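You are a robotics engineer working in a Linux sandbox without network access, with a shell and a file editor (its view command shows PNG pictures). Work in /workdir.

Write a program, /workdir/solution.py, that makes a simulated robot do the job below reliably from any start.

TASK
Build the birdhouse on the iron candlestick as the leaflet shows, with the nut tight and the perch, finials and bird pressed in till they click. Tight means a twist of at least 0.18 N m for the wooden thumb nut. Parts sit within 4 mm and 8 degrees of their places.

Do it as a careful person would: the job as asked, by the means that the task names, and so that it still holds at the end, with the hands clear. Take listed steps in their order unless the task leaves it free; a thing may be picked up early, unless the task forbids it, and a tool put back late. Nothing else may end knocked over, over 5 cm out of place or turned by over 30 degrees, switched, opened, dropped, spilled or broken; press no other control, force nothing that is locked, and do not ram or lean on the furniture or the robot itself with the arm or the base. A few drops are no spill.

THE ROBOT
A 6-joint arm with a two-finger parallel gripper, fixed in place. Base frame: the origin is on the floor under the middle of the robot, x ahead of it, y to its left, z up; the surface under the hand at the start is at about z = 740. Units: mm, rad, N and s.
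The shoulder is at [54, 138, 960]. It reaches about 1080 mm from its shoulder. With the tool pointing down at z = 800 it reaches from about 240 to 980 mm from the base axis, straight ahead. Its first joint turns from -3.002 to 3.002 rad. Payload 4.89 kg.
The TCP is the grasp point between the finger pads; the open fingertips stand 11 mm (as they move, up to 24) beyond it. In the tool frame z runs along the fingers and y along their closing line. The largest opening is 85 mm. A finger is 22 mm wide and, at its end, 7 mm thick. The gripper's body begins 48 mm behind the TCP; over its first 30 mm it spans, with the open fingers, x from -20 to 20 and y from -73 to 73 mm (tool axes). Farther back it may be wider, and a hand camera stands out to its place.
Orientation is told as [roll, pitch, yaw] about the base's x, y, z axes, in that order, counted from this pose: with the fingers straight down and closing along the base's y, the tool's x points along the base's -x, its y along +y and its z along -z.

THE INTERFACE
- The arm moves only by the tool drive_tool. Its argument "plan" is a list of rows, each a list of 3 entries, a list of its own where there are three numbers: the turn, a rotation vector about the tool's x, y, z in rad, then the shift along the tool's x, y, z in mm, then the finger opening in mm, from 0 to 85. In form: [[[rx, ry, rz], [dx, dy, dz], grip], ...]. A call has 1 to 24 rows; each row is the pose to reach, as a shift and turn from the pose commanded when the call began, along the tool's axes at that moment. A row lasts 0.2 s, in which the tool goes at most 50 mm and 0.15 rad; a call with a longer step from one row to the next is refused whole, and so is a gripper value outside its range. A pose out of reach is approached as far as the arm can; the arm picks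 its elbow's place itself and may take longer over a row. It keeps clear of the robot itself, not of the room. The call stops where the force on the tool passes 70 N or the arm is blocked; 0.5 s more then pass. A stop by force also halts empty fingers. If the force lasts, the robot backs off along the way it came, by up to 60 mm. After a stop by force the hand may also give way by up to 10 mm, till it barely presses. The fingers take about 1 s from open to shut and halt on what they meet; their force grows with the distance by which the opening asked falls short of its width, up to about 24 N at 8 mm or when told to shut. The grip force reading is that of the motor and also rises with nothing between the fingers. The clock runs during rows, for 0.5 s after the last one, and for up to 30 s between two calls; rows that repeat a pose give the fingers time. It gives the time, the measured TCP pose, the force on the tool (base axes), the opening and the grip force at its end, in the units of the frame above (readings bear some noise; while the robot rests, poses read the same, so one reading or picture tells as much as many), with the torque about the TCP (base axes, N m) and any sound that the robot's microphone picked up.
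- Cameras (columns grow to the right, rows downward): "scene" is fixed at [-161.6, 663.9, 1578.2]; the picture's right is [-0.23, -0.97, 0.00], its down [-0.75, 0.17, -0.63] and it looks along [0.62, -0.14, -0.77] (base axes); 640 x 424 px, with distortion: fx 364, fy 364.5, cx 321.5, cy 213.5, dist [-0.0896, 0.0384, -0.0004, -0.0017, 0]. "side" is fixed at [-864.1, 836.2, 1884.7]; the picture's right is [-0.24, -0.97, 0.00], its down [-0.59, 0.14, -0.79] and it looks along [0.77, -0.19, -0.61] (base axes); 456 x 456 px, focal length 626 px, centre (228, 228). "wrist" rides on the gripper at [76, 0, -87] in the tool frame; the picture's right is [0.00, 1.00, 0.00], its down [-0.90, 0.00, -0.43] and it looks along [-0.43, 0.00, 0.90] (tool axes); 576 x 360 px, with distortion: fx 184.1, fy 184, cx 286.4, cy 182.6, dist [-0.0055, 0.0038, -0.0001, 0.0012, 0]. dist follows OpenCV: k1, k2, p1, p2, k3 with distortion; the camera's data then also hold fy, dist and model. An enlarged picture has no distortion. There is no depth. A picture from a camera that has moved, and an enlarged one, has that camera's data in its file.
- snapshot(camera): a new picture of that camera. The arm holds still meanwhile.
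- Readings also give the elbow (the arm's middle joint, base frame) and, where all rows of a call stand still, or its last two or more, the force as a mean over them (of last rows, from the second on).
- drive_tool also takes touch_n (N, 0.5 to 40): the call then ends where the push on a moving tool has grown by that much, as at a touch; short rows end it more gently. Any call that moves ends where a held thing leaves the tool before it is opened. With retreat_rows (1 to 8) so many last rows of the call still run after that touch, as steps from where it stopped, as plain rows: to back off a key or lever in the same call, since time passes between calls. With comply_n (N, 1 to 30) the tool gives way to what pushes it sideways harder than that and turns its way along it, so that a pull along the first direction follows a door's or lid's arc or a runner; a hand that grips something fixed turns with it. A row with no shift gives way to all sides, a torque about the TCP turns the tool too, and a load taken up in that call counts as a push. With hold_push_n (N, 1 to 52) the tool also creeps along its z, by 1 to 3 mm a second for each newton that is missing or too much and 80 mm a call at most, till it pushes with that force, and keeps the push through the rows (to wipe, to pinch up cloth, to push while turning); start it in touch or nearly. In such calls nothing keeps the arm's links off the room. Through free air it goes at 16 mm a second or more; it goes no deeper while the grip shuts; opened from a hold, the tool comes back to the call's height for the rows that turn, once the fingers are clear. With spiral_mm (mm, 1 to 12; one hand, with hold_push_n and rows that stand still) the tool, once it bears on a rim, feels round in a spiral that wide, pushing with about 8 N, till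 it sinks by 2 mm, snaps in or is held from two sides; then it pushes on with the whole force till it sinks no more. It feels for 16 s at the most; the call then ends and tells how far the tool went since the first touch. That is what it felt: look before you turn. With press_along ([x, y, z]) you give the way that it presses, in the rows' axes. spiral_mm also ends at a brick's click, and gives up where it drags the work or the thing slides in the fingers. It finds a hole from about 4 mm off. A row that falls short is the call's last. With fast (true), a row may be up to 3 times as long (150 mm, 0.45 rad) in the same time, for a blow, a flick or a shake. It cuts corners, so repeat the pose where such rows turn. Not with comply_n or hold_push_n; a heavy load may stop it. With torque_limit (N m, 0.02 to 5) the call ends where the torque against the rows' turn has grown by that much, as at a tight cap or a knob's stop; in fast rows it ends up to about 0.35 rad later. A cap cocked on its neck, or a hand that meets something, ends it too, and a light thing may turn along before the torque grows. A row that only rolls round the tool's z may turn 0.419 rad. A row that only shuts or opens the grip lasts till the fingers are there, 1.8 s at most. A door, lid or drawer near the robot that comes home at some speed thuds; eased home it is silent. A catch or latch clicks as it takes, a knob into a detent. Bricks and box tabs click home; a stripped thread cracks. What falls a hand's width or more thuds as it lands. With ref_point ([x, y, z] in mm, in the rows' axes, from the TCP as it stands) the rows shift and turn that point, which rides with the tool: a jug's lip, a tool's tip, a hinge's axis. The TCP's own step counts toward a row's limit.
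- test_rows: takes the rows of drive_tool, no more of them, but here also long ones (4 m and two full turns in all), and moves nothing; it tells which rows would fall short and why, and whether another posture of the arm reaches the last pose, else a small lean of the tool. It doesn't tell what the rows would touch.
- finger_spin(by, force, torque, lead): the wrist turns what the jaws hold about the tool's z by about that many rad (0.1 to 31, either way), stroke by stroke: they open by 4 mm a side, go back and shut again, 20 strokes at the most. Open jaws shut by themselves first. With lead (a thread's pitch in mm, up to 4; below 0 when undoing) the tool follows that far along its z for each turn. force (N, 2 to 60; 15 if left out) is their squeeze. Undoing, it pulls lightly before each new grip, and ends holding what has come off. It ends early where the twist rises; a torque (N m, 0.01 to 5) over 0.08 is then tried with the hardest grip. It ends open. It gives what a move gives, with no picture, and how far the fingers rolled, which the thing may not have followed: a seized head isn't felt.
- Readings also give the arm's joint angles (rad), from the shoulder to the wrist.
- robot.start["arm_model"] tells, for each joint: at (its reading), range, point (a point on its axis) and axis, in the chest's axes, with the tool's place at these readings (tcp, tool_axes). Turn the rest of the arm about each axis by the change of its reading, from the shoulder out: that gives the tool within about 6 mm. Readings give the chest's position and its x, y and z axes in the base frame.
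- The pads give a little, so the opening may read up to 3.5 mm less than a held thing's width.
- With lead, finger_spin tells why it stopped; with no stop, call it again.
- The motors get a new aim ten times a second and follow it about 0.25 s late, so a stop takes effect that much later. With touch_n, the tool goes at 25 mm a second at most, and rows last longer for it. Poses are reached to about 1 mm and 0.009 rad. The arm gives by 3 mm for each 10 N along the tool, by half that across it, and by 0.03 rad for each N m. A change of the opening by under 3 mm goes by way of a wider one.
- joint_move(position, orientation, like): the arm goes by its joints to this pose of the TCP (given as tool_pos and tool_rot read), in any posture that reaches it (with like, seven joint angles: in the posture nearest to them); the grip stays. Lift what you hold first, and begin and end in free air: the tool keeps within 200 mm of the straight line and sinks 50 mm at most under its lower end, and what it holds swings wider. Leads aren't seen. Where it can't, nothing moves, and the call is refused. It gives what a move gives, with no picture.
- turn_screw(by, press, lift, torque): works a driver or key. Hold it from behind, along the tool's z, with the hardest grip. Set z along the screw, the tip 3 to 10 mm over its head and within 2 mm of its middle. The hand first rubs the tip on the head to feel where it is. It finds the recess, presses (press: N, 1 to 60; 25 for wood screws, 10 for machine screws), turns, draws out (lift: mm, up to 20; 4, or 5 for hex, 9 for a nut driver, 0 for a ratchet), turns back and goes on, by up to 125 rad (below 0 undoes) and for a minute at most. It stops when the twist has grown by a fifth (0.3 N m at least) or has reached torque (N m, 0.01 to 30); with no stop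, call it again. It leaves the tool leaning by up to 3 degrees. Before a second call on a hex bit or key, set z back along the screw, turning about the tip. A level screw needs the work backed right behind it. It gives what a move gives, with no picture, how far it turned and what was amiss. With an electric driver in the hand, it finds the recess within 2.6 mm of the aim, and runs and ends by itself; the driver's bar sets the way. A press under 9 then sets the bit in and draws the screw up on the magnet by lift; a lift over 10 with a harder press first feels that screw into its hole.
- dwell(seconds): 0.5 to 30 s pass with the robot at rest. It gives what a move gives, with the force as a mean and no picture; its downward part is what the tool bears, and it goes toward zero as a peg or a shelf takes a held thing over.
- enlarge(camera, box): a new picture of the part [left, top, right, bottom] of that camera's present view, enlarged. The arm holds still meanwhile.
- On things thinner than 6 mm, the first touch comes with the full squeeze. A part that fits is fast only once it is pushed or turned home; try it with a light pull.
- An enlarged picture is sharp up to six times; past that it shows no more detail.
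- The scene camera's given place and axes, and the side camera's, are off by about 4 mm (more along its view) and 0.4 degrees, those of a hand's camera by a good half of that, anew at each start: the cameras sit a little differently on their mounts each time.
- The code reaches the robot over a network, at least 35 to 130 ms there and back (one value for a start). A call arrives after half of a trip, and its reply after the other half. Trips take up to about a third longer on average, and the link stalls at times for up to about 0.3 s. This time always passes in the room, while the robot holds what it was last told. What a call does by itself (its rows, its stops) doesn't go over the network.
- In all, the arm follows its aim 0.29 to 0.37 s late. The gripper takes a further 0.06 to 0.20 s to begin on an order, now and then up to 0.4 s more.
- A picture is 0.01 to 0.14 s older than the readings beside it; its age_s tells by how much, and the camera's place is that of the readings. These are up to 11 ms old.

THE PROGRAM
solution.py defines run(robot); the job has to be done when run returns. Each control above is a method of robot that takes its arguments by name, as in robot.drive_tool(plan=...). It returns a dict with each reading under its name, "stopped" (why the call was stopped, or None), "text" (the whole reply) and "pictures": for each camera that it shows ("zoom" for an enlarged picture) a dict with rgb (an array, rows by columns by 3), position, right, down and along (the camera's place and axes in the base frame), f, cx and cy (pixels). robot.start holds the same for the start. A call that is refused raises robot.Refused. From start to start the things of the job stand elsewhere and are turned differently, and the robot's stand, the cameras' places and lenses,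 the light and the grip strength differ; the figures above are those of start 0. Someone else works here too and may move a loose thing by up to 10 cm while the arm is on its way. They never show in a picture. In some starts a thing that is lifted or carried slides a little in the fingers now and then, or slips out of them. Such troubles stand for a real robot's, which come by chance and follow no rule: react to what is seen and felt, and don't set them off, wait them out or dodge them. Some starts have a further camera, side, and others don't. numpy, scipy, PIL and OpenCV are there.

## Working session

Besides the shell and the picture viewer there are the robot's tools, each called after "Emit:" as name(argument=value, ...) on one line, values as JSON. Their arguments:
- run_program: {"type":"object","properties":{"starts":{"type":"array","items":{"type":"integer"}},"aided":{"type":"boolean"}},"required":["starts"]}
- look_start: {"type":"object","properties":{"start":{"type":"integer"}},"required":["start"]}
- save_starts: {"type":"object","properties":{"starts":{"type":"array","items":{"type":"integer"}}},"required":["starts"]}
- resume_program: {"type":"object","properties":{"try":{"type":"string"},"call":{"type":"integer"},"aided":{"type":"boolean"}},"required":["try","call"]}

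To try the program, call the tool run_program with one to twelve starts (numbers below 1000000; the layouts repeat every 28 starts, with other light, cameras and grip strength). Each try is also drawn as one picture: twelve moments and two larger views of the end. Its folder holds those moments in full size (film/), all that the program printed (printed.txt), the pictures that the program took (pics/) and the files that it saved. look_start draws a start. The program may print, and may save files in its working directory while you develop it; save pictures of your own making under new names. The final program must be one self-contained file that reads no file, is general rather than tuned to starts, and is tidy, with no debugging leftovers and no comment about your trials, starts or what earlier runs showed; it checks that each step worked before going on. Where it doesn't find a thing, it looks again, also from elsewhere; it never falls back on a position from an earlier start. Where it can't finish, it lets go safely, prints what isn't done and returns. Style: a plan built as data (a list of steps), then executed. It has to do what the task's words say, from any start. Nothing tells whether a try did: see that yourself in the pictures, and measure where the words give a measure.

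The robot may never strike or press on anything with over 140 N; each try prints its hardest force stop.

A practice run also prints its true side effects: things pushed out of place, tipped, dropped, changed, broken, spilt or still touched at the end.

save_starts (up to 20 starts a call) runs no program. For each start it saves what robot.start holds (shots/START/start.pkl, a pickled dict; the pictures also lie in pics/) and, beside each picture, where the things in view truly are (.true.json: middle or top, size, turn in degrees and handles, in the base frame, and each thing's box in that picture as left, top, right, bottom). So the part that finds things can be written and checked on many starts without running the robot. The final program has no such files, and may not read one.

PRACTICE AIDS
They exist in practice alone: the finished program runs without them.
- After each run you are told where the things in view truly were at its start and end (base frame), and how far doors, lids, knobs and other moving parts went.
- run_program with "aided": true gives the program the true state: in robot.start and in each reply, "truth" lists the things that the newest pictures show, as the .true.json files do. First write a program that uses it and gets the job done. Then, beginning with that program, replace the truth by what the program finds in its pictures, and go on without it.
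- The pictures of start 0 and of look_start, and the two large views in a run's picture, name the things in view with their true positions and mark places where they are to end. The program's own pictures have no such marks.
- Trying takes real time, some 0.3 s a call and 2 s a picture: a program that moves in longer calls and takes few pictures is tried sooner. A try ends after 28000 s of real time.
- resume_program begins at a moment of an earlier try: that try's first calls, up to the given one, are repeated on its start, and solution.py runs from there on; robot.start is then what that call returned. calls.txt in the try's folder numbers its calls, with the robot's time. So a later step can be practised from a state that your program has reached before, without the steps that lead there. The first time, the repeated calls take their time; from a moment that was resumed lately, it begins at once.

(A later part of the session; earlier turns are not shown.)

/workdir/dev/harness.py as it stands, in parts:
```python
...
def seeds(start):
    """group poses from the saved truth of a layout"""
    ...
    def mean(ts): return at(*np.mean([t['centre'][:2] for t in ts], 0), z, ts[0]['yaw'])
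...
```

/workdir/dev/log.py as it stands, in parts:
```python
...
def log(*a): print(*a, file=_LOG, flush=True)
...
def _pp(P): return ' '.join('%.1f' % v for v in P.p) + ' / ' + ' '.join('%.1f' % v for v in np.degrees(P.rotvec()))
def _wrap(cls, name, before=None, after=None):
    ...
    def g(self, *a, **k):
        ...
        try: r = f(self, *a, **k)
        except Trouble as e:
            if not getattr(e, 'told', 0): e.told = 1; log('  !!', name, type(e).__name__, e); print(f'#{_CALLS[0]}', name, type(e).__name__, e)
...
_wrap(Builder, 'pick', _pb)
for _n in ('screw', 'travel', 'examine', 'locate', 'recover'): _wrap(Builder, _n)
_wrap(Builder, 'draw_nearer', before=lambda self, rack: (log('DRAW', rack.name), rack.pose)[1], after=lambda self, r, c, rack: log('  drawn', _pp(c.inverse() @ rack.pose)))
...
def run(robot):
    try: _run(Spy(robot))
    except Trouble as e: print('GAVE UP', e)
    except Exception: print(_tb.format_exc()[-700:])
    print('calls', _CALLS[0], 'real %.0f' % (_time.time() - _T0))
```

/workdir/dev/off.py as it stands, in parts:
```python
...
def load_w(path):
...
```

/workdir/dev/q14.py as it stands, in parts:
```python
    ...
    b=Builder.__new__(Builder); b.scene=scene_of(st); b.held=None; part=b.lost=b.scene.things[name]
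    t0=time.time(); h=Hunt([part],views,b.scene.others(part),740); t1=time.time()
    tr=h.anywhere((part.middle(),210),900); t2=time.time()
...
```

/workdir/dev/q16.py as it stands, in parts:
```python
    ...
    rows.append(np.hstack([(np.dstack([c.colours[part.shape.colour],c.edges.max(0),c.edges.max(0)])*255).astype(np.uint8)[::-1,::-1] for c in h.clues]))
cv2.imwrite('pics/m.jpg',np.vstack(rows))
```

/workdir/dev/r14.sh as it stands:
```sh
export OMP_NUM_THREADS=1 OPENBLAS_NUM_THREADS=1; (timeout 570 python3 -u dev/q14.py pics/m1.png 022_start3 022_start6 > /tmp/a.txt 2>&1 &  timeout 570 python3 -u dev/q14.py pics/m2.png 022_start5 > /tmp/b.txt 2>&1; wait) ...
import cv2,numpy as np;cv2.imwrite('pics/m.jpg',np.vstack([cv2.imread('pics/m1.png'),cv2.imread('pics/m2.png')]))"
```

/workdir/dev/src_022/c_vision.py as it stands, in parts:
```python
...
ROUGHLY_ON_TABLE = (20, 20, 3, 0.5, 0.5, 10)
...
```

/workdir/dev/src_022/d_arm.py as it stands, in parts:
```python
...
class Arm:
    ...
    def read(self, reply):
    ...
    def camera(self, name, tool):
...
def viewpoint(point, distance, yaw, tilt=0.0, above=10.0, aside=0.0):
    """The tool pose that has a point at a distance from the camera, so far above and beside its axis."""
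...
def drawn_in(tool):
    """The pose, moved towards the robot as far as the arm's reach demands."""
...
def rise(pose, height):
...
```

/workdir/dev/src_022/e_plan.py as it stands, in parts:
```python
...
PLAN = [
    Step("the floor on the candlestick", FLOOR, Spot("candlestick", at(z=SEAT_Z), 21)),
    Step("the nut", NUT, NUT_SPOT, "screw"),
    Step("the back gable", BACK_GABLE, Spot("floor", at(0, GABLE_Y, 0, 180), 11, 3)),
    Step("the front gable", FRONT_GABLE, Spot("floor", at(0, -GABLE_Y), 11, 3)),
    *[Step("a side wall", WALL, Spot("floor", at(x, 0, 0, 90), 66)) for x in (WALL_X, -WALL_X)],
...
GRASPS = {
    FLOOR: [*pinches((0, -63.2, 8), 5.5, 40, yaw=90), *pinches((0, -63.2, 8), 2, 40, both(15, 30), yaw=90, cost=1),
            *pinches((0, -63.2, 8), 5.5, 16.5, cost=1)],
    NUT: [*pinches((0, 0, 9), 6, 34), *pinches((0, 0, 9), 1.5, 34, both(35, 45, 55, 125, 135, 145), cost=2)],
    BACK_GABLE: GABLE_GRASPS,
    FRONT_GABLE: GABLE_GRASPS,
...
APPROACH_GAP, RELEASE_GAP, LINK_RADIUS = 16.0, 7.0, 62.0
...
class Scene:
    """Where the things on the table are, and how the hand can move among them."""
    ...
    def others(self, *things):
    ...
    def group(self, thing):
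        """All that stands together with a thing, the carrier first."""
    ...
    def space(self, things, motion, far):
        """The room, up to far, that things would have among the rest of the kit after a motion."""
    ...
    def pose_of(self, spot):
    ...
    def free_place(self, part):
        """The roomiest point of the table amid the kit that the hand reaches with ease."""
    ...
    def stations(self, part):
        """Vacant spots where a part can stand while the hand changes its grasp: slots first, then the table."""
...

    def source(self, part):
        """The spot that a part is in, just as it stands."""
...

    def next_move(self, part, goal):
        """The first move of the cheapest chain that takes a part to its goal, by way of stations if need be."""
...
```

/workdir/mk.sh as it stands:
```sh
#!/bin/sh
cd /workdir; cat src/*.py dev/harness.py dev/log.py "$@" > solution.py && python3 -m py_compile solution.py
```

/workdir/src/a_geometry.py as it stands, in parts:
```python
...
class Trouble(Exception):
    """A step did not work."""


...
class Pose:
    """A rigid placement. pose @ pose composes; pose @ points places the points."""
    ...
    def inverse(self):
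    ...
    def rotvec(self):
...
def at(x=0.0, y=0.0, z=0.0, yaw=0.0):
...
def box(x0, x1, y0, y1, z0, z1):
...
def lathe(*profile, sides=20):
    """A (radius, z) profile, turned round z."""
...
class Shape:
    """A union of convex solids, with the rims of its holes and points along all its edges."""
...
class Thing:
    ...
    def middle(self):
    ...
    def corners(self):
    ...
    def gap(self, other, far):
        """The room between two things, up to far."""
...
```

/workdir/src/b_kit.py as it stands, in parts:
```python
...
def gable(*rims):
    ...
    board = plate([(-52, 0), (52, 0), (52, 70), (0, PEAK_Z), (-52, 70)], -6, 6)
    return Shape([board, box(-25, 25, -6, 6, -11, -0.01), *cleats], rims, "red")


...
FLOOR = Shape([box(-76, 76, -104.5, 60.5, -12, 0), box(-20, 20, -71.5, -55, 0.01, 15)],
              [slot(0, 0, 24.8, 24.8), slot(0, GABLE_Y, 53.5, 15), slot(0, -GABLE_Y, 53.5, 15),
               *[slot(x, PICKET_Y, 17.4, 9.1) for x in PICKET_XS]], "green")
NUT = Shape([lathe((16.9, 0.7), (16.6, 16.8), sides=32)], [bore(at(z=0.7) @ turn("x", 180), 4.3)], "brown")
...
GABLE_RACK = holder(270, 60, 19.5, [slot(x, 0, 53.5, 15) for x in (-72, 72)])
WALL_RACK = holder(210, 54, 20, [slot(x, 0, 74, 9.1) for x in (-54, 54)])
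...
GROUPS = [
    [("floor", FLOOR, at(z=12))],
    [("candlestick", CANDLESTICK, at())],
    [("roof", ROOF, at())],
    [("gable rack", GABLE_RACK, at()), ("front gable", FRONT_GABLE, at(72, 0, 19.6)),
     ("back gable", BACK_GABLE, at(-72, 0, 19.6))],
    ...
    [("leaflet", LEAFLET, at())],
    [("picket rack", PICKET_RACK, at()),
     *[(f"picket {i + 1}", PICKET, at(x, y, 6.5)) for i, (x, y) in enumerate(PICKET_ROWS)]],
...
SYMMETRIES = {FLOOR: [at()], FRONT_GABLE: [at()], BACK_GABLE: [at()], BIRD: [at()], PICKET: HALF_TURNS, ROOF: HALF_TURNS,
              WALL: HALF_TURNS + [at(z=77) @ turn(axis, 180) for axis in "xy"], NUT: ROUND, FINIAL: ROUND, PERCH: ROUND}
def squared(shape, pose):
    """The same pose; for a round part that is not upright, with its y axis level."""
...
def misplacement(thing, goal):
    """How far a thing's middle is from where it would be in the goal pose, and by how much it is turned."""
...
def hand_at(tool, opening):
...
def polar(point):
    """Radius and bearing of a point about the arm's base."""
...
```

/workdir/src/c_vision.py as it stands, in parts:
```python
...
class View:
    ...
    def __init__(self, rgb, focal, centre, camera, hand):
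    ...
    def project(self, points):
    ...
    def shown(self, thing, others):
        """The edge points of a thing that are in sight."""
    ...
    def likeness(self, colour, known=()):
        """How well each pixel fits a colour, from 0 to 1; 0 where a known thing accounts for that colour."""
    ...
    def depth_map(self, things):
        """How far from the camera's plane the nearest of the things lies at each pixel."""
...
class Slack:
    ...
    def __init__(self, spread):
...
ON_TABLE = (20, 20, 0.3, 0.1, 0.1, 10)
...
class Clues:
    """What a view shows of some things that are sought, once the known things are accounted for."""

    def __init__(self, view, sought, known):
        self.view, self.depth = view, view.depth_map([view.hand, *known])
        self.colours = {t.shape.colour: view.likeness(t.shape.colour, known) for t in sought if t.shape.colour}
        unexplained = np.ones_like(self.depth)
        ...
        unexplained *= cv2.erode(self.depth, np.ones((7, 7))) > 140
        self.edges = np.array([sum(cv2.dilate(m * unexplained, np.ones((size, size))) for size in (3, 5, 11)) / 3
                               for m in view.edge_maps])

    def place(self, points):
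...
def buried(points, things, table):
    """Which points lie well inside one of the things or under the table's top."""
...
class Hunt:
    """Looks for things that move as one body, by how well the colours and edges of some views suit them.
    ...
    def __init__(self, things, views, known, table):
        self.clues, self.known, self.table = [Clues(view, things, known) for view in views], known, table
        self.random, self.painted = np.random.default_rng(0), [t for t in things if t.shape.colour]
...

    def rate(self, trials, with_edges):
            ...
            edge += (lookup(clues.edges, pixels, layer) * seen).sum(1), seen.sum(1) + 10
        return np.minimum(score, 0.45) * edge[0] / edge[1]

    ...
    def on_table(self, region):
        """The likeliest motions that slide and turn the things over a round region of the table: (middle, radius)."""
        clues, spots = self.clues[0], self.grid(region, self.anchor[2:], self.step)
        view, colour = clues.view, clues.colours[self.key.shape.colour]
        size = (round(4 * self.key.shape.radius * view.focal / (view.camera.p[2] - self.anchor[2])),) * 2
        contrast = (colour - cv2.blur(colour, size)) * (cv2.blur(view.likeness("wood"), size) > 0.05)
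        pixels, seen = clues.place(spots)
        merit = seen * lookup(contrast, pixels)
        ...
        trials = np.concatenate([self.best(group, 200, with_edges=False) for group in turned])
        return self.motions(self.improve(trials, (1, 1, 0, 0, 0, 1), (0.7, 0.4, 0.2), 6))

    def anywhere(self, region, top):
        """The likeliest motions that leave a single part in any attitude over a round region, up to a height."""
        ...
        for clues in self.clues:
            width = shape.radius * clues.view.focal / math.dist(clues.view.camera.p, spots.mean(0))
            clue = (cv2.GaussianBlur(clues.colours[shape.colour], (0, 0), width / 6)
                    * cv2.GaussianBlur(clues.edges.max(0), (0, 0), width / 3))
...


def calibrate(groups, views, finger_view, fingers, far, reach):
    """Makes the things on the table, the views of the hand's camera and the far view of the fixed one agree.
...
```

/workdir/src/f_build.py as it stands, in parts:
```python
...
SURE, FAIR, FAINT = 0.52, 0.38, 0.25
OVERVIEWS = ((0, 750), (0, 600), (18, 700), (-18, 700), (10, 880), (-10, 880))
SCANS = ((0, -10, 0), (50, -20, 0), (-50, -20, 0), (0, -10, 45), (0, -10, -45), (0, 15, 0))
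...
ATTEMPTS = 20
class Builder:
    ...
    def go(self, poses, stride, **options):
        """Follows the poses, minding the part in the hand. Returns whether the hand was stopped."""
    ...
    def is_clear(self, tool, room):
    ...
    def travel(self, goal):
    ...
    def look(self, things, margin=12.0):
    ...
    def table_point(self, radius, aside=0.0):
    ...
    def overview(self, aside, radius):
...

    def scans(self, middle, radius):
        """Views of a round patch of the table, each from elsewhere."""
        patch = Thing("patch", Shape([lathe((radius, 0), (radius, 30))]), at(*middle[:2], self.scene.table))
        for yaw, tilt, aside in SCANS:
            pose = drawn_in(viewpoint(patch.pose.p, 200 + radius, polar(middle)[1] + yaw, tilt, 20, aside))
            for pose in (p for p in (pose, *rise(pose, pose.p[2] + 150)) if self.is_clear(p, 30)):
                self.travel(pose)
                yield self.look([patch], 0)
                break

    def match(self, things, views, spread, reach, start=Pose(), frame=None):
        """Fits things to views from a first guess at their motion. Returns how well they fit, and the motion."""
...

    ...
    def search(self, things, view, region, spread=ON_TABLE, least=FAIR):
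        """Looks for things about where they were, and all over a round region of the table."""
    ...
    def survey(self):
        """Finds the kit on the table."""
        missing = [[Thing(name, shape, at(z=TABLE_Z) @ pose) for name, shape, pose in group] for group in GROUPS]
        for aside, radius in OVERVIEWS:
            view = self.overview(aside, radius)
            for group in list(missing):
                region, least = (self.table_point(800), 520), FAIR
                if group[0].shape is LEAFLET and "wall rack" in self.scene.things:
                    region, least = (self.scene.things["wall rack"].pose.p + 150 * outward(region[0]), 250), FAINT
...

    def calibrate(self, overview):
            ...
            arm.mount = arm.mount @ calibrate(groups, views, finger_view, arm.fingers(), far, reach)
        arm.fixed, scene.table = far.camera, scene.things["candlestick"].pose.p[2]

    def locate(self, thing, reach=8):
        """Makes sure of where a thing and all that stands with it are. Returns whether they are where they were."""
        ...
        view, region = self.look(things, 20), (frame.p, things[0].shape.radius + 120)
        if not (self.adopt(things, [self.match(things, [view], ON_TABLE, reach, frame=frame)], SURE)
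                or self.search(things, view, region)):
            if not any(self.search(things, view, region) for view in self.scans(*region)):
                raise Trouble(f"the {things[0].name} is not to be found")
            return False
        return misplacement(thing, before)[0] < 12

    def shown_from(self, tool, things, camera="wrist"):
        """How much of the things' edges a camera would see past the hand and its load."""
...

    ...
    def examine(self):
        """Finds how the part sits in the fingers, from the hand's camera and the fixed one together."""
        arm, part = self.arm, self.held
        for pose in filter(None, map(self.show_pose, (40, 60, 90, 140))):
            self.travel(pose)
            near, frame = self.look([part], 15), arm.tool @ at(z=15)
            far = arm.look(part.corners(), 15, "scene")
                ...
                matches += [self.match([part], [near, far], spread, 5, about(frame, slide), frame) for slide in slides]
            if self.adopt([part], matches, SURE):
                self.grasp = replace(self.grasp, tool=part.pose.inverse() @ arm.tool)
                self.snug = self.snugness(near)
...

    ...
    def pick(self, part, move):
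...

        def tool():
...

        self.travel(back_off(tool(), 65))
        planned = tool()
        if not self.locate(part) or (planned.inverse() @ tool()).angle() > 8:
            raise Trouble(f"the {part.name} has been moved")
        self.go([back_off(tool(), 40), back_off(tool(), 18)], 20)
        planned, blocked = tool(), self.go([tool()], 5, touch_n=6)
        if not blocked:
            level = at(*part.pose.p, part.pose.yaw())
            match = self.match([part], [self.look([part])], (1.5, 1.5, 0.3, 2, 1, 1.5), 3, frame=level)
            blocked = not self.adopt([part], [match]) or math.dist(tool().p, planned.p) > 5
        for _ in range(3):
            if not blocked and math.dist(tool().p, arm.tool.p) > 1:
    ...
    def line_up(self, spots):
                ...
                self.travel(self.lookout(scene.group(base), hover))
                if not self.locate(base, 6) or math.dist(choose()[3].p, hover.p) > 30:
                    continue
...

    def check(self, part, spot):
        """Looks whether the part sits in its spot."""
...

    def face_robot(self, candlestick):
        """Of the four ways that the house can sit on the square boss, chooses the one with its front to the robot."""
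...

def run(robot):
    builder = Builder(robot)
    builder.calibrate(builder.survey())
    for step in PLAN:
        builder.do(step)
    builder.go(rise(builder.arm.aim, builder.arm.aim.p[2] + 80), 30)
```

```bash
cd /workdir && python3 - <<'E'
p='src/c_vision.py'; s=open(p).read()
s=s.replace('''    def __init__(self, view, sought, known):
        self.view, self.depth = view, view.depth_map([view.hand, *known])
''','''    def __init__(self, view, sought, known, table):
        self.view, self.depth = view, view.depth_map([view.hand, *known])
        self.scale = view.focal / (view.camera.p[2] - table)
''')
s=s.replace('''        self.edges = np.array([sum(cv2.dilate(m * unexplained, np.ones((size, size))) for size in (3, 5, 11)) / 3
                               for m in view.edge_maps])
''','''        blots = [np.ones((2 * round(reach * max(1, self.scale)) + 1,) * 2) for reach in (1, 2, 5)]
        self.edges = np.array([sum(cv2.dilate(m * unexplained, blot) for blot in blots) / 3 for m in view.edge_maps])
''')
s=s.replace("[Clues(view, things, known) for view in views], known, table","[Clues(view, things, known, table) for view in views], known, table")
s=s.replace('''        view, colour = clues.view, clues.colours[self.key.shape.colour]
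        size = (round(4 * self.key.shape.radius * view.focal / (view.camera.p[2] - self.anchor[2])),) * 2
        contrast = (colour - cv2.blur(colour, size)) * (cv2.blur(view.likeness("wood"), size) > 0.05)
''','''        colour, size = clues.colours[self.key.shape.colour], (round(4 * self.key.shape.radius * clues.scale),) * 2
        contrast = (colour - cv2.blur(colour, size)) * (cv2.blur(clues.view.likeness("wood"), size) > 0.05)
''')
s=s.replace('''            width = shape.radius * clues.view.focal / math.dist(clues.view.camera.p, spots.mean(0))
''','''            width = shape.radius * clues.scale
''')
open(p,'w').write(s)

p='src/e_plan.py'; s=open(p).read()
s=s.replace('''    def source(self, part):''','''    def is_supported(self, part, motion):
        """Whether a part could lie where a motion takes it: on something and not inside it."""
        moved = part.moved(motion)
        return (buried(moved.pose @ part.shape.inner, self.others(part), self.table).mean() < 0.3
                and min(moved.corners()[:, 2].min() - self.table, self.space([part], motion, 6)) < 6)

    def sits_in(self, part, spot):
        shift, angle = misplacement(part, self.pose_of(spot))
        return shift < 3.5 and angle < 7

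    def spot_of(self, part, spots):
        """The spot that a part stands in, if any; only a likeness of it, if the part does not sit as it should."""
        for spot in spots:
            local = self.pose_of(spot).inverse() @ part.pose
            if math.hypot(*local.p[:2]) < 9 and -6 < local.p[2] < spot.depth and local.R[2, 2] > 0.85:
                return spot if self.sits_in(part, spot) else replace(spot, play=0)
        return None

    def source(self, part):''')
open(p,'w').write(s)

p='src/f_build.py'; s=open(p).read()
a=s.index('    def scans(self'); b=s.index('    def match(self')
s=s[:a]+'''    def scans(self, middle, radius):
        """Views of a round patch, each from elsewhere."""
        patch = Thing("patch", Shape([lathe((radius, -20), (radius, 20))]), Pose(middle))
        for yaw, tilt, aside in SCANS:
            pose = drawn_in(viewpoint(middle, 200 + radius, polar(middle)[1] + yaw, tilt, 20, aside))
            for pose in (p for p in (pose, *rise(pose, pose.p[2] + 150)) if self.is_clear(p, 30)):
                self.travel(pose)
                yield self.look([patch], 0)
                break

'''+s[b:]
s=s.replace('''        if not (self.adopt(things, [self.match(things, [view], ON_TABLE, reach, frame=frame)], SURE)
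                or self.search(things, view, region)):
            if not any(self.search(things, view, region) for view in self.scans(*region)):
                raise Trouble(f"the {things[0].name} is not to be found")
            return False
''','''        if not (self.adopt(things, [self.match(things, [view], ON_TABLE, r, frame=frame) for r in (3, 8)], SURE)
                or self.search(things, view, region)):
            if not any(self.search(things, view, region) for view in self.scans(*region)):
                self.lost = thing if things == [thing] and thing.shape in GRASPS else None
                raise Trouble(f"the {things[0].name} is not to be found")
            return False
''').replace("def locate(self, thing, reach=8):","def locate(self, thing):").replace("self.locate(base, 6)","self.locate(base)")
s=s.replace('''    def shown_from(self''','''    def seek(self, part, views, region, spots, least):
        """Looks for a loose part in the spots and in any attitude all over a region."""
        scene = self.scene
        top = part.shape.radius + max([scene.table] + [t.corners()[:, 2].max() for t in scene.others(part)
                                                       if math.dist(t.middle()[:2], region[0][:2]) < region[1] + 80])
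        trials = [Pose(), *[scene.pose_of(spot) @ part.pose.inverse() for spot in spots],
                  *Hunt([part], views, scene.others(part), scene.table).anywhere(region, top)]
        matches = [self.match([part], views, (5, 5, 5, 10, 10, 10), 4, trial, Pose(part.middle())) for trial in trials]
        return self.adopt([part], [m for m in matches if m[0] >= least and scene.is_supported(part, m[1])], least)

    def pin_down(self, part, spots):
        """Makes sure from close by of how a loose part lies, and of where the things round it are."""
        scene, region = self.scene, (part.middle(), part.shape.radius + 25)
        views = list(itertools.islice(self.scans(*region), 4))
        if not views or not self.seek(part, views, region, spots, FAIR + 0.05):
            return False
        upright = max((part.pose @ same for same in SYMMETRIES[part.shape]), key=lambda pose: pose.R[2, 2])
        part.pose, self.lost = squared(part.shape, upright), None
        for carrier in {scene.carrier(t) for t in scene.others(part) if t.gap(part, 30) < 30}:
            things = scene.group(carrier)
            self.adopt(things, [self.match(things, views, (3, 3, 0.3, 0.1, 0.1, 2), r) for r in (3, 8)], SURE)
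        scene.spots[part.name] = scene.spot_of(part, spots)
        return True

    def recover(self, goal):
        """Finds the lost part: first round where it was last, then farther and farther off."""
        scene, part, searched = self.scene, self.lost, []
        spots = [spot for spot in (goal, *scene.stations(part)) if spot.base]
        scene.spots[part.name], self.arm.grip = None, 85
        for place in sorted([part.middle()[:2], *scene.area], key=lambda p: math.dist(p, part.middle()[:2])):
            if all(math.dist(place, other) > 130 for other in searched):
                searched.append(place)
                region, views = (np.r_[place, scene.table + 30], 190), []
                for view in self.scans(*region):
                    views.append(view)
                    if len(views) % 3 == 0 and self.seek(part, views, region, spots, FAIR) and self.pin_down(part, spots):
                        return
        raise Failure(f"the {part.name} is lost")

    def shown_from(self''')
s=s.replace('''        for pose in filter(None, map(self.show_pose, (40, 60, 90, 140))):
            self.travel(pose)
''','''        for least, pose in zip((SURE, SURE, FAIR), filter(None, map(self.show_pose, (40, 45, 50, 70, 100, 140)))):
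            self.travel(pose)
''').replace("if self.adopt([part], matches, SURE):\n                self.grasp","if self.adopt([part], matches, least):\n                self.grasp")
s=s.replace('''        planned, blocked = tool(), self.go([tool()], 5, touch_n=6)
        if not blocked:
            level = at(*part.pose.p, part.pose.yaw())
            match = self.match([part], [self.look([part])], (1.5, 1.5, 0.3, 2, 1, 1.5), 3, frame=level)
            blocked = not self.adopt([part], [match]) or math.dist(tool().p, planned.p) > 5
''','''        planned = tool()
        blocked = self.go([planned], 5, touch_n=6) and math.dist(arm.tool.p, planned.p) > 2.5
        if not blocked:
            level = at(*part.pose.p, part.pose.yaw())
            self.adopt([part], [self.match([part], [self.look([part])], (1.5, 1.5, 0.3, 2, 1, 1.5), 3, frame=level)])
            blocked = math.dist(tool().p, planned.p) > 5
''')
a=s.index('    def check(self'); b=s.index('    def face_robot(')
s=s[:a]+'''    def lay_down(self):
        """Lowers the part in the hand onto a free place of the table and lets it go."""
        arm, part = self.arm, self.held
        lowest = min(part.corners()[:, 2].min(), hand_at(arm.tool, arm.opening).corners()[:, 2].min())
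        above = arm.aim.moved(self.scene.free_place(part) + 30 * Z - np.r_[part.middle()[:2], lowest])
        self.travel(above)
        self.go([above.moved(-50 * Z)], 3, touch_n=4)
        self.lost = part
        self.withdraw(arm.opening + APPROACH_GAP)

    def check(self, part, spot):
        """Looks whether the part sits in its spot."""
        part.pose = self.scene.pose_of(spot)
        spread = (0.7, 0.7, 3, 0.1, 0.1, 0.1) if part.shape is NUT else (2, 2, 1, 2, 2, 2)
        seen = self.adopt([part], [self.match([part], [self.look([part])], spread, 3)], SURE)
        return seen and self.scene.sits_in(part, spot)

    # -- following the plan

    def get_ready(self):
        for attempt in range(3):
            try:
                self.calibrate(self.survey())
                return
            except Trouble as trouble:
                last = trouble
        raise last

    def choose_move(self, part, goal):
        """How to pick a part up and where to take it; a rack that stands too far off is drawn nearer first."""
        move, rack = self.scene.next_move(part, goal), self.scene.carrier(part)
        if (not move or move.grasp.shallow) and rack.shape in (GABLE_RACK, WALL_RACK) and rack.name not in self.drawn:
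            self.draw_nearer(rack)
            move = self.scene.next_move(part, goal)
        if not move:
            self.lost = part
            raise Trouble(f"the hand cannot get at the {part.name}")
        return move

    def do(self, step):
        """Takes a part to its spot, by as many moves as that needs, till it is seen to sit there."""
        scene = self.scene
        if step.shape is FLOOR:
            self.face_robot(scene.things[step.spot.base])
        part = min((t for t in scene.others(*self.built.values()) if t.shape is step.shape),
                   key=lambda t: polar(t.pose.p)[0])
        choices, fastened, last = [], False, Trouble(f"the {part.name} does not stay in its place")
        for _ in range(ATTEMPTS):
            try:
                if self.held and not choices:
                    self.lay_down()
                if self.lost:
                    self.recover(step.spot)
                spot = scene.spots.get(part.name)
                if (spot is step.spot and step.finish == "set") or (fastened and spot and spot.pose is step.spot.pose):
                    self.built[step] = part
                    return
                if self.held:
                    wanted = choices.pop(0)
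                    self.examine()
                else:
                    move, fastened = self.choose_move(part, step.spot), False
                    wanted = [move.spot, step.spot]
                    choices = [wanted, []]
                    self.pick(part, move)
                spot, goal, out = self.line_up(wanted)
                finish = step.finish if spot is step.spot else "set"
                getattr(self, finish)(spot, goal, out)
                fastened = finish != "set"
                self.withdraw(max(self.arm.grip, self.arm.opening + RELEASE_GAP))
                if self.check(part, spot):
                    scene.spots[part.name] = spot
                else:
                    self.lost = part
            except Trouble as trouble:
                last = trouble
        raise last

    def inspect(self):
        """Looks at the finished house from several sides. Returns the steps whose parts are not seen in their places."""
        scene, house = self.scene, self.scene.group(self.built[PLAN[0]])
        views, amiss = list(itertools.islice(self.scans(house[0].pose @ (150 * Z), 110), 3)), []
        self.adopt(house, [self.match(house, views, (3, 3, 0.3, 0.1, 0.1, 2), 3)])
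        for step, part in self.built.items():
            if sum(len(view.shown(part, house)) for view in views) > 0.3 * len(part.shape.points):
                seen = self.adopt([part], [self.match([part], views, (2, 2, 2, 2, 2, 2), 3)], FAINT)
                shift, angle = misplacement(part, scene.pose_of(step.spot))
                if not seen or shift > 4 or angle > 8:
                    amiss.append(step)
        return amiss

    def stand_clear(self):
        if self.held:
            self.lay_down()
        self.go(rise(self.arm.aim, self.scene.table + 380), 30)

'''+s[b:]
a=s.index('def run(robot):')
s=s[:a]+'''def run(robot):
    builder = Builder(robot)
    try:
        builder.get_ready()
        for step in PLAN:
            builder.do(step)
        undone = builder.inspect()
    except (Trouble, Failure, robot.Refused) as trouble:
        print(f"Stopped: {trouble}.")
        undone = [step for step in PLAN if step not in builder.built]
    try:
        builder.stand_clear()
    except (Trouble, robot.Refused) as trouble:
        print(f"The hand is not clear: {trouble}.")
    print("Not done: " + ", ".join(step.label for step in undone) + "." if undone else "The birdhouse is built.")
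'''
open(p,'w').write(s)
p='src/a_geometry.py'; s=open(p).read()
s=s.replace('''    """A step did not work."""
''','''    """Something did not work, and may be tried again."""


class Failure(Exception):
    """The job cannot be finished."""
''')
open(p,'w').write(s)
p='dev/log.py'; s=open(p).read()
s=s.replace("""for _n in ('screw', 'travel', 'examine', 'locate', 'recover'): _wrap(Builder, _n)""","""for _n in ('screw', 'travel', 'examine', 'locate', 'choose_move', 'lay_down'): _wrap(Builder, _n)
def _ra(self, r, c, goal):
    sp = self.scene.spots.get(c.name); t = f"found {c.name} at {c.middle().round()} up {c.pose.R[2].round(2)} in {sp and sp.base}"; log('RECOVERED', t); print(f'#{_CALLS[0]}', t)
_wrap(Builder, 'recover', before=lambda self, goal: (log('RECOVER', self.lost.name, _pp(self.lost.pose)), self.lost)[1], after=_ra)""")
s=s.replace("    except Trouble as e: print('GAVE UP', e)\n","")
open(p,'w').write(s)
p='dev/res.py'; s=open(p).read()
s=s.replace("except Trouble as e","except (Trouble, Failure) as e")
open(p,'w').write(s)
E
cat > dev/q17.py <<'E'
exec(open('dev/off.py').read())
import time
for run in sys.argv[1:]:
    view,_,st=load_w(sorted(glob.glob(f'runs/{run}/w*.pkl'))[0]); S=seeds(int(run.split('start')[1])); t0=time.time()
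    b=Builder.__new__(Builder); b.scene=Scene(740.); b.held=b.lost=None; b.bearing=st['bearing']; out=[]
    def ov(*a):
        if out: raise Trouble('second')
        out.append(1); return view
    b.overview=ov; sc={}
    ad=Builder.adopt
    def adopt(things,matches,least=FAIR):
        sc[things[0].name]=sorted([round(float(m[0]),2) for m in matches])[::-1]; return ad(b,things,matches,least)
    b.adopt=adopt
    try: b.survey()
    except Trouble as e: print('  missing')
    T=b.scene.things
    print(run,'%.0fs'%(time.time()-t0),' '.join(f"{n[:6]} {np.linalg.norm((T[n].middle()-S[n].middle())[:2]) if n in S and n in T else -1:.0f}/{(sc[n] or [0])[0]}x{len(sc[n])}" for n in sc),flush=True)
E
export OMP_NUM_THREADS=1 OPENBLAS_NUM_THREADS=1; (timeout 570 python3 -u dev/q17.py 022_start7 022_start3 022_start5 022_start6 > /tmp/a.txt 2>&1 &  timeout 570 python3 -u dev/q17.py 019_start1 019_start2 019_start8 019_start9 > /tmp/b.txt 2>&1; wait); cat /tmp/a.txt /tmp/b.txt
```

```text
022_start7 20s floor 0/0.66x2 candle 2/0.56x4 roof 3/0.77x2 gable  2/0.71x2 wall r 2/0.76x3 leafle -1/0.87x6 picket 3/0.73x1 tray 1/0.64x1 nut 2/0.84x6
022_start3 22s floor 3/0.66x2 candle 1/0.75x4 roof 2/0.84x3 gable  1/0.83x2 wall r 3/0.87x2 leafle -1/0.59x5 picket 3/0.78x1 tray 2/0.66x1 nut 2/0.85x6
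022_start5 22s floor 4/0.66x2 candle 5/0.66x4 roof 4/0.69x2 gable  3/0.68x2 wall r 2/0.65x2 leafle -1/0.83x6 picket 4/0.73x1 tray 7/0.62x1 nut 2/0.82x6
022_start6 22s floor 1/0.78x2 candle 2/0.63x4 roof 298/0.39x3 gable  1/0.74x2 wall r 1/0.73x2 leafle -1/0.67x3 picket 1/0.81x2 tray 2/0.73x1 nut 1/0.86x6
019_start1 19s floor 3/0.66x1 candle 2/0.6x4 roof 385/0.56x1 gable  2/0.8x2 wall r 3/0.71x2 leafle -1/0.59x3 picket 1/0.68x2 tray 4/0.61x1 nut 4/0.83x6
  missing
019_start2 21s floor 1/0.64x2 candle -1/0x0 roof 1/0.58x2 gable  2/0.68x2 wall r 0/0.62x2 leafle -1/0.87x6 picket 1/0.74x1 tray 3/0.65x1 nut 2/0.82x6
019_start8 21s floor 3/0.65x4 candle 4/0.7x4 roof 3/0.79x4 gable  3/0.83x2 wall r 3/0.84x3 leafle -1/0.66x6 picket 3/0.79x1 tray 4/0.67x1 nut 2/0.82x6
  missing
019_start9 21s floor 2/0.65x1 candle 5/0.65x3 roof 3/0.73x3 gable  5/0.51x1 wall r 4/0.56x2 leafle -1/0.9x6 picket -1/0x0 tray 5/0.68x1 nut 2/0.83x6
```

```bash
cd /workdir && cat > dev/q18.py <<'E'
exec(open('dev/off.py').read())
rows=[]
for run,name in (('022_start6','roof'),('019_start1','roof'),('019_start2','candlestick'),('019_start9','picket rack')):
    view,_,st=load_w(sorted(glob.glob(f'runs/{run}/w*.pkl'))[0]); S=seeds(int(run.split('start')[1]))
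    b=Builder.__new__(Builder); b.scene=Scene(740.); b.held=b.lost=None; b.bearing=st['bearing']
    gi=[g[0][0] for g in GROUPS].index(name)
    b.scene.things={n:S[n] for g in GROUPS[:gi] for n,_,_ in g if n in S}
    g=[Thing(n,s,at(z=740)@p) for n,s,p in GROUPS[gi]]
    true=S[name].pose@g[0].pose.inverse()
    sc,m=b.match(g,[view],ROUGHLY_ON_TABLE,5,true)
    h=Hunt(g,[view],b.scene.others(),740)
    def tr(m): return np.r_[m@h.anchor,m.rotvec()][None]
    print(run,name,'true %.2f'%sc,'rate',h.rate(tr(m),False),h.rate(tr(m),True))
    im=view.rgb[...,::-1].copy()
    for m in h.on_table((b.table_point(800),520)):
        sc,m2=b.match(g,[view],ROUGHLY_ON_TABLE,5,m); print('  ',m@g[0].pose,'%.2f'%sc,h.rate(tr(m),False),h.rate(tr(m),True))
        for t in g:
            for uv in view.project(m@t.pose@t.shape.points[view.shown(t.moved(m),[])]): cv2.circle(im,uv.astype(int),1,(0,255,255),-1)
    lk=(np.dstack([h.clues[0].colours[h.key.shape.colour]]*2+[h.clues[0].edges.max(0)])*255).astype(np.uint8)
    rows.append(cv2.resize(np.hstack([im[::-1,::-1],lk[::-1,::-1]]),None,fx=.55,fy=.55,interpolation=cv2.INTER_AREA))
cv2.imwrite('pics/m.jpg',np.vstack(rows))
E
python3 dev/q18.py
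```

```text
022_start6 roof true 0.68 rate [0.75] [0.27]
   <[965.35 543.53 740.  ] [   0.      0.   -144.56]> 0.39 [0.45] [0.34]
   <[972.78 542.76 740.  ] [ 0.    0.   40.48]> 0.39 [0.45] [0.32]
   <[916.87 587.51 740.  ] [   0.      0.   -147.24]> 0.33 [0.45] [0.31]
   <[938.01 577.82 740.  ] [ 0.    0.   51.14]> 0.39 [0.43] [0.31]
   <[993.24 520.64 740.  ] [   0.      0.   -141.39]> 0.38 [0.43] [0.3]
   <[958.38 564.18 740.  ] [   0.      0.   -123.52]> 0.26 [0.45] [0.3]
019_start1 roof true 0.79 rate [0.75] [0.28]
   <[877.37 713.63 740.  ] [   0.      0.   -125.82]> 0.37 [0.46] [0.34]
   <[836.64 733.18 740.  ] [   0.      0.   -122.25]> 0.56 [0.46] [0.33]
   <[965.03 631.36 740.  ] [   0.      0.   -138.27]> 0.36 [0.45] [0.32]
   <[963.28 643.39 740.  ] [ 0.    0.   46.57]> 0.34 [0.45] [0.32]
   <[1058.15  795.23  740.  ] [ 0.    0.   42.81]> 0.37 [0.45] [0.32]
   <[870.7  716.29 740.  ] [ 0.    0.   45.96]> 0.31 [0.45] [0.32]
019_start2 candlestick true 0.68 rate [0.72] [0.28]
   <[1031.84  902.76  740.  ] [ 0.    0.   35.99]> 0.22 [0.46] [0.3]
   <[1035.21  905.61  740.  ] [   0.      0.   -143.07]> 0.21 [0.45] [0.3]
   <[1028.86  905.99  740.  ] [  0.     0.   -64.29]> 0.17 [0.47] [0.29]
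   <[1029.58  903.66  740.  ] [  0.     0.   109.43]> 0.22 [0.45] [0.29]
   <[1027.03  907.24  740.  ] [  0.     0.   -43.74]> 0.24 [0.49] [0.28]
   <[1032.18  912.5   740.  ] [  0.     0.   132.45]> 0.19 [0.45] [0.28]
019_start9 picket rack true 0.34 rate [0.49] [0.34]
   <[732.85 329.12 740.  ] [  0.     0.   -37.62]> 0.78 [0.52] [0.38]
   <[733.91 329.29 740.  ] [  0.    0.  143.2]> 0.78 [0.53] [0.38]
   <[773.58 903.58 740.  ] [   0.      0.   -127.47]> 0.27 [0.45] [0.33]
   <[705.9  783.45 740.  ] [   0.      0.   -133.66]> 0.25 [0.45] [0.32]
   <[785.17 919.97 740.  ] [   0.     0.  -127.3]> 0.24 [0.45] [0.31]
   <[767.   891.78 740.  ] [   0.      0.   -125.52]> 0.28 [0.45] [0.31]
```

View /workdir/pics/m.jpg

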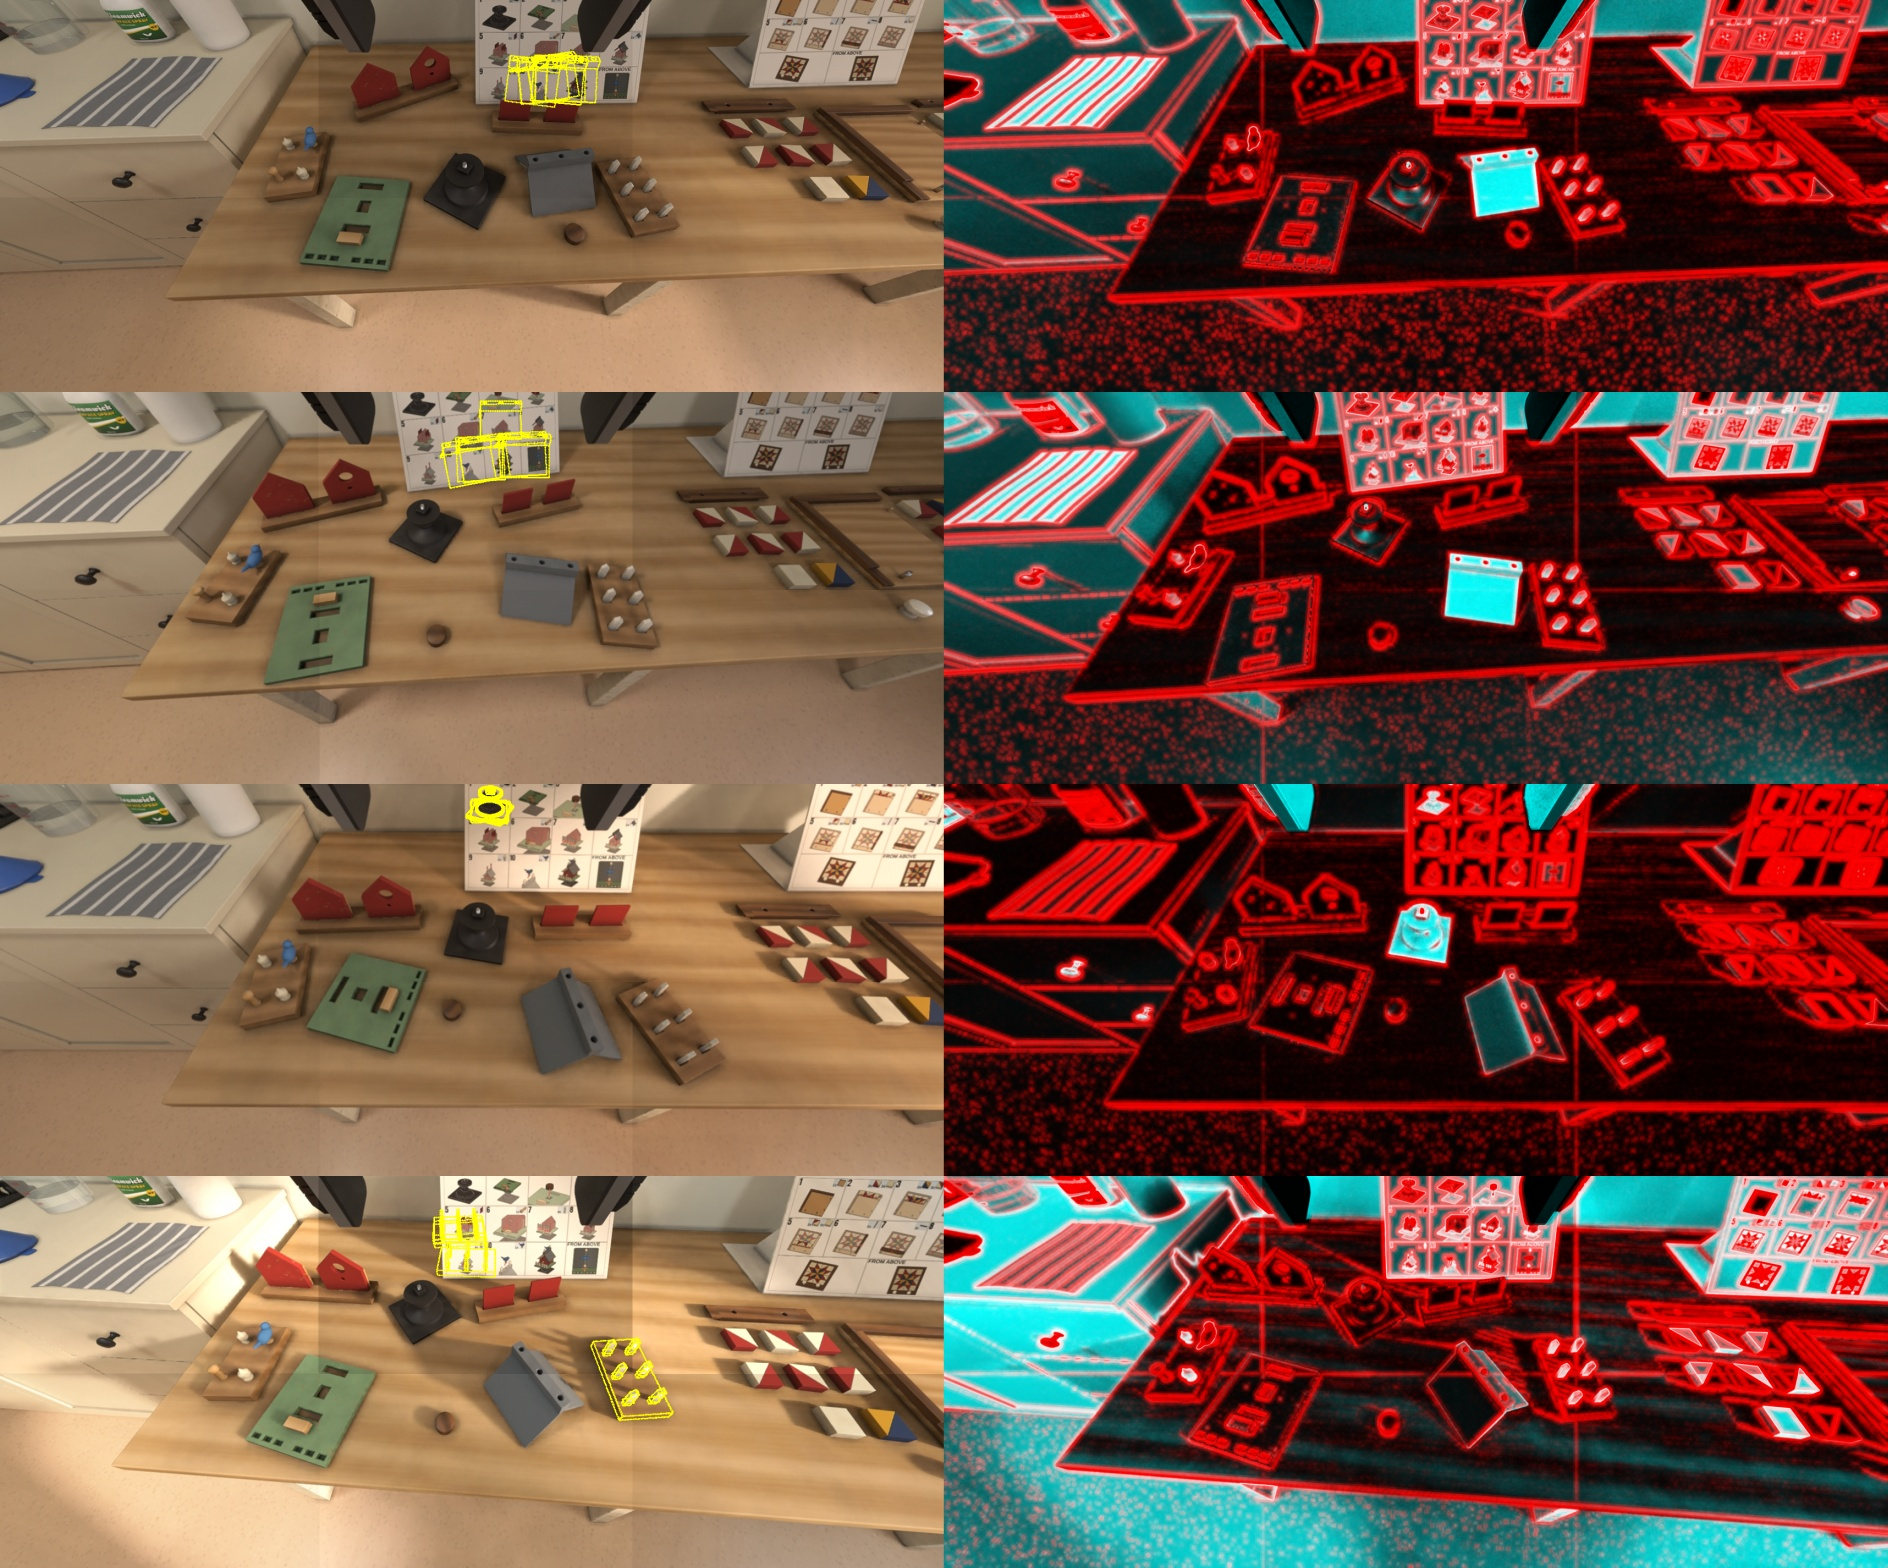

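```bash
cd /workdir && python3 - <<'E'
p='src/c_vision.py'; s=open(p).read()
s=s.replace("return np.minimum(score, 0.45) * edge[0] / edge[1]","return np.sqrt(score) * edge[0] / edge[1]")
s=s.replace('''        self.edges = np.array([sum(cv2.dilate(m * unexplained, blot) for blot in blots) / 3 for m in view.edge_maps])
''','''        edges = np.array([sum(cv2.dilate(m * unexplained, blot) for blot in blots) / 3 for m in view.edge_maps])
        self.edges = edges - 0.6 * edges.mean(0)
''')
s=s.replace("(0.7, 0.4, 0.2), 6))","(0.7, 0.4, 0.2), 10))")
open(p,'w').write(s)
p='src/b_kit.py'; s=open(p).read()
s=s.replace('''    return Shape([board, box(-25, 25, -6, 6, -11, -0.01), *cleats], rims, "red")
''','''    shape = Shape([board, box(-25, 25, -6, 6, -11, -0.01), *cleats], rims, "red")
    shape.inner = np.array([(x, y, z) for x, y, z in shape.inner if z > 62 or (abs(x) < 27 and z > 0)])
    return shape
''')
a=s.index('    [("floor", FLOOR'); b=s.index('    [("gable rack"'); c=s.index('    [("picket rack"')
s=s[:a]+s[b:c]+s[a:b]+s[c:]
open(p,'w').write(s)
p='src/f_build.py'; s=open(p).read()
s=s.replace('''        for aside, radius in OVERVIEWS:
            view = self.overview(aside, radius)
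            for group in list(missing):
                region, least = (self.table_point(800), 520), FAIR
''','''        self.scene.things.clear()
        for number, (aside, radius) in enumerate(OVERVIEWS):
            view = self.overview(aside, radius)
            for group in list(missing):
                region, least = (self.table_point(800), 520), SURE - 0.03 * number
''')
open(p,'w').write(s)
E
cat > dev/r17.sh <<'E'
export OMP_NUM_THREADS=1 OPENBLAS_NUM_THREADS=1; (timeout 570 python3 -u dev/q17.py 022_start7 022_start3 022_start5 022_start6 > /tmp/a.txt 2>&1 &  timeout 570 python3 -u dev/q17.py 019_start1 019_start2 019_start8 019_start9 > /tmp/b.txt 2>&1; wait); cat /tmp/a.txt /tmp/b.txt
E
sh dev/r17.sh; sed -i 's/b.scene.others(part),740); t1/b.scene.others(part),740); t1/' dev/q14.py; sh dev/r14.sh | cut -c1-130
```

```text
022_start7 27s gable  2/0.7x1 wall r 3/0.78x2 leafle -1/0.87x10 floor 0/0.66x1 candle 2/0.56x4 roof 3/0.77x2 picket 3/0.73x1 tray 1/0.64x1 nut 2/0.83x10
022_start3 25s gable  1/0.83x1 wall r 3/0.87x2 leafle -1/0.7x9 floor 3/0.66x1 candle 1/0.75x4 roof 2/0.84x2 picket 3/0.78x1 tray 2/0.66x1 nut 2/0.85x10
022_start5 26s gable  3/0.68x1 wall r 2/0.64x2 leafle -1/0.83x8 floor 4/0.66x1 candle 5/0.66x4 roof 4/0.69x2 picket 4/0.73x1 tray 7/0.62x1 nut 2/0.82x10
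022_start6 25s gable  1/0.72x1 wall r 1/0.73x2 leafle -1/0.88x10 floor 1/0.78x1 candle 2/0.64x4 roof 1/0.68x2 picket 1/0.81x1 tray 2/0.73x1 nut 1/0.87x10
019_start1 26s gable  2/0.79x1 wall r 3/0.71x2 leafle -1/0.9x9 floor 8/0.6x1 candle 2/0.59x3 roof 1/0.78x2 picket 1/0.68x2 tray 4/0.61x1 nut 4/0.83x10
019_start2 27s gable  2/0.68x1 wall r 0/0.62x1 leafle -1/0.86x10 floor 1/0.64x1 candle 4/0.68x4 roof 1/0.58x2 picket 1/0.74x1 tray 3/0.65x1 nut 2/0.84x10
019_start8 26s gable  3/0.83x2 wall r 3/0.84x2 leafle -1/0.8x10 floor 3/0.65x1 candle 4/0.7x4 roof 3/0.79x2 picket 4/0.59x1 tray 4/0.67x1 nut 2/0.82x10
  missing
019_start9 24s gable  5/0.8x1 wall r -1/0x0 leafle -1/0.87x5 floor 2/0.65x1 candle 5/0.65x4 roof 3/0.73x2 picket -1/0x0 tray 5/0.68x1 nut 2/0.84x10
3 picket 1 1 6 1 s 0.55 n 2 alt [(0.5, 215, 49), (0.47, 213, 139)] low 4.3 up [ 0.3   0.08 -0.95]
3 perch 1 5 1 s 0.45 n 1 alt [(0.44, 2, 3), (0.44, 2, 10)] low 20.3 up [-0.93 -0.33  0.16]
3 wall 1 1 5 1 s 0.78 n 2 alt [(0.56, 11, 5), (0.55, 7, 90)] low 3.4 up [-0.01  0.   -1.  ]
3 finial 1 1 5 1 s 0.60 n 5 alt [(0.58, 2, 3), (0.56, 2, 10)] low 11.1 up [-0.1   0.01 -0.99]
3 picket 4 1 5 1 s 0.95 n 5 alt [(0.78, 54, 20), (0.78, 54, 19)] low 7.4 up [-0.31  0.05  0.95]
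3 bird 1 5 1 s 0.75 n 2 alt [(0.74, 0, 6), (0.62, 3, 15)] low 21.9 up [-0.01 -0.97  0.26]
3 back gable 1 5 2 s 0.76 n 1 alt [(0.63, 3, 177), (0.4, 4, 34)] low -1.5 up [ 0.12  0.99 -0.12]
3 nut 1 5 1 s 0.84 n 23 alt [(0.56, 2, 17), (0.55, 2, 28)] low 0.3 up [ 0.01 -0.01  1.  ]
6 picket 1 1 5 1 s 0.93 n 5 alt [(0.69, 6, 179), (0.6, 7, 179)] low 6.1 up [0.02 0.   1.  ]
6 perch 1 5 1 s 0.62 n 15 alt [(0.51, 1, 8), (0.49, 1, 11)] low 0.3 up [-0.15  0.99  0.04]
6 wall 1 1 5 1 s 0.80 n 1 alt [(0.68, 5, 4), (0.66, 7, 4)] low 4.4 up [ 0.01  0.07 -1.  ]
6 finial 1 1 5 1 s 0.49 n 8 alt [(0.49, 4, 5), (0.48, 4, 6)] low -2.1 up [ 0.83 -0.55  0.08]
6 picket 4 1 5 1 s 0.93 n 3 alt [(0.89, 47, 1), (0.89, 47, 1)] low 6.5 up [-0.02 -0.    1.  ]
6 bird 1 5 1 s 0.81 n 4 alt [(0.44, 4, 20), (0.44, 1, 14)] low 11.3 up [ 0.   -0.01  1.  ]
6 back gable 1 5 2 s 0.75 n 1 alt [(0.5, 5, 180), (0.33, 9, 135)] low -0.4 up [-0.4  -0.06  0.91]
6 nut 1 5 1 s 0.88 n 21 alt [(0.63, 1, 18), (0.6, 1, 18)] low -0.3 up [-0.01 -0.02  1.  ]
5 picket 1 1 6 1 s 0.92 n 5 alt [(0.77, 2, 9), (0.69, 6, 180)] low 6.7 up [ 0.31 -0.23  0.92]
5 perch 1 5 1 s 0.44 n 2 alt [(0.42, 5, 15), (0.4, 5, 14)] low 13.9 up [-0.02  0.45  0.89]
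5 wall 1 1 5 1 s 0.66 n 3 alt [(0.56, 14, 3), (0.55, 16, 90)] low 4.0 up [ 0.02 -0.01  1.  ]
5 finial 1 1 5 1 s 0.73 n 13 alt [(0.67, 1, 8), (0.6, 4, 3)] low -0.2 up [ 0.01 -1.    0.01]
5 picket 4 1 5 1 s 0.88 n 7 alt [(0.66, 4, 178), (0.65, 3, 177)] low 7.1 up [-0.3   0.24  0.92]
5 bird 1 5 1 s 0.79 n 2 alt [(0.75, 1, 7), (0.74, 2, 11)] low 21.2 up [ 0.11 -0.98  0.18]
5 back gable 1 5 2 s 0.83 n 1 alt [(0.52, 3, 180), (0.46, 12, 180)] low 11.7 up [0. 0. 1.]
5 nut 1 5 1 s 0.80 n 12 alt [(0.74, 1, 177), (0.72, 1, 177)] low 0.8 up [ 0.  0. -1.]
```

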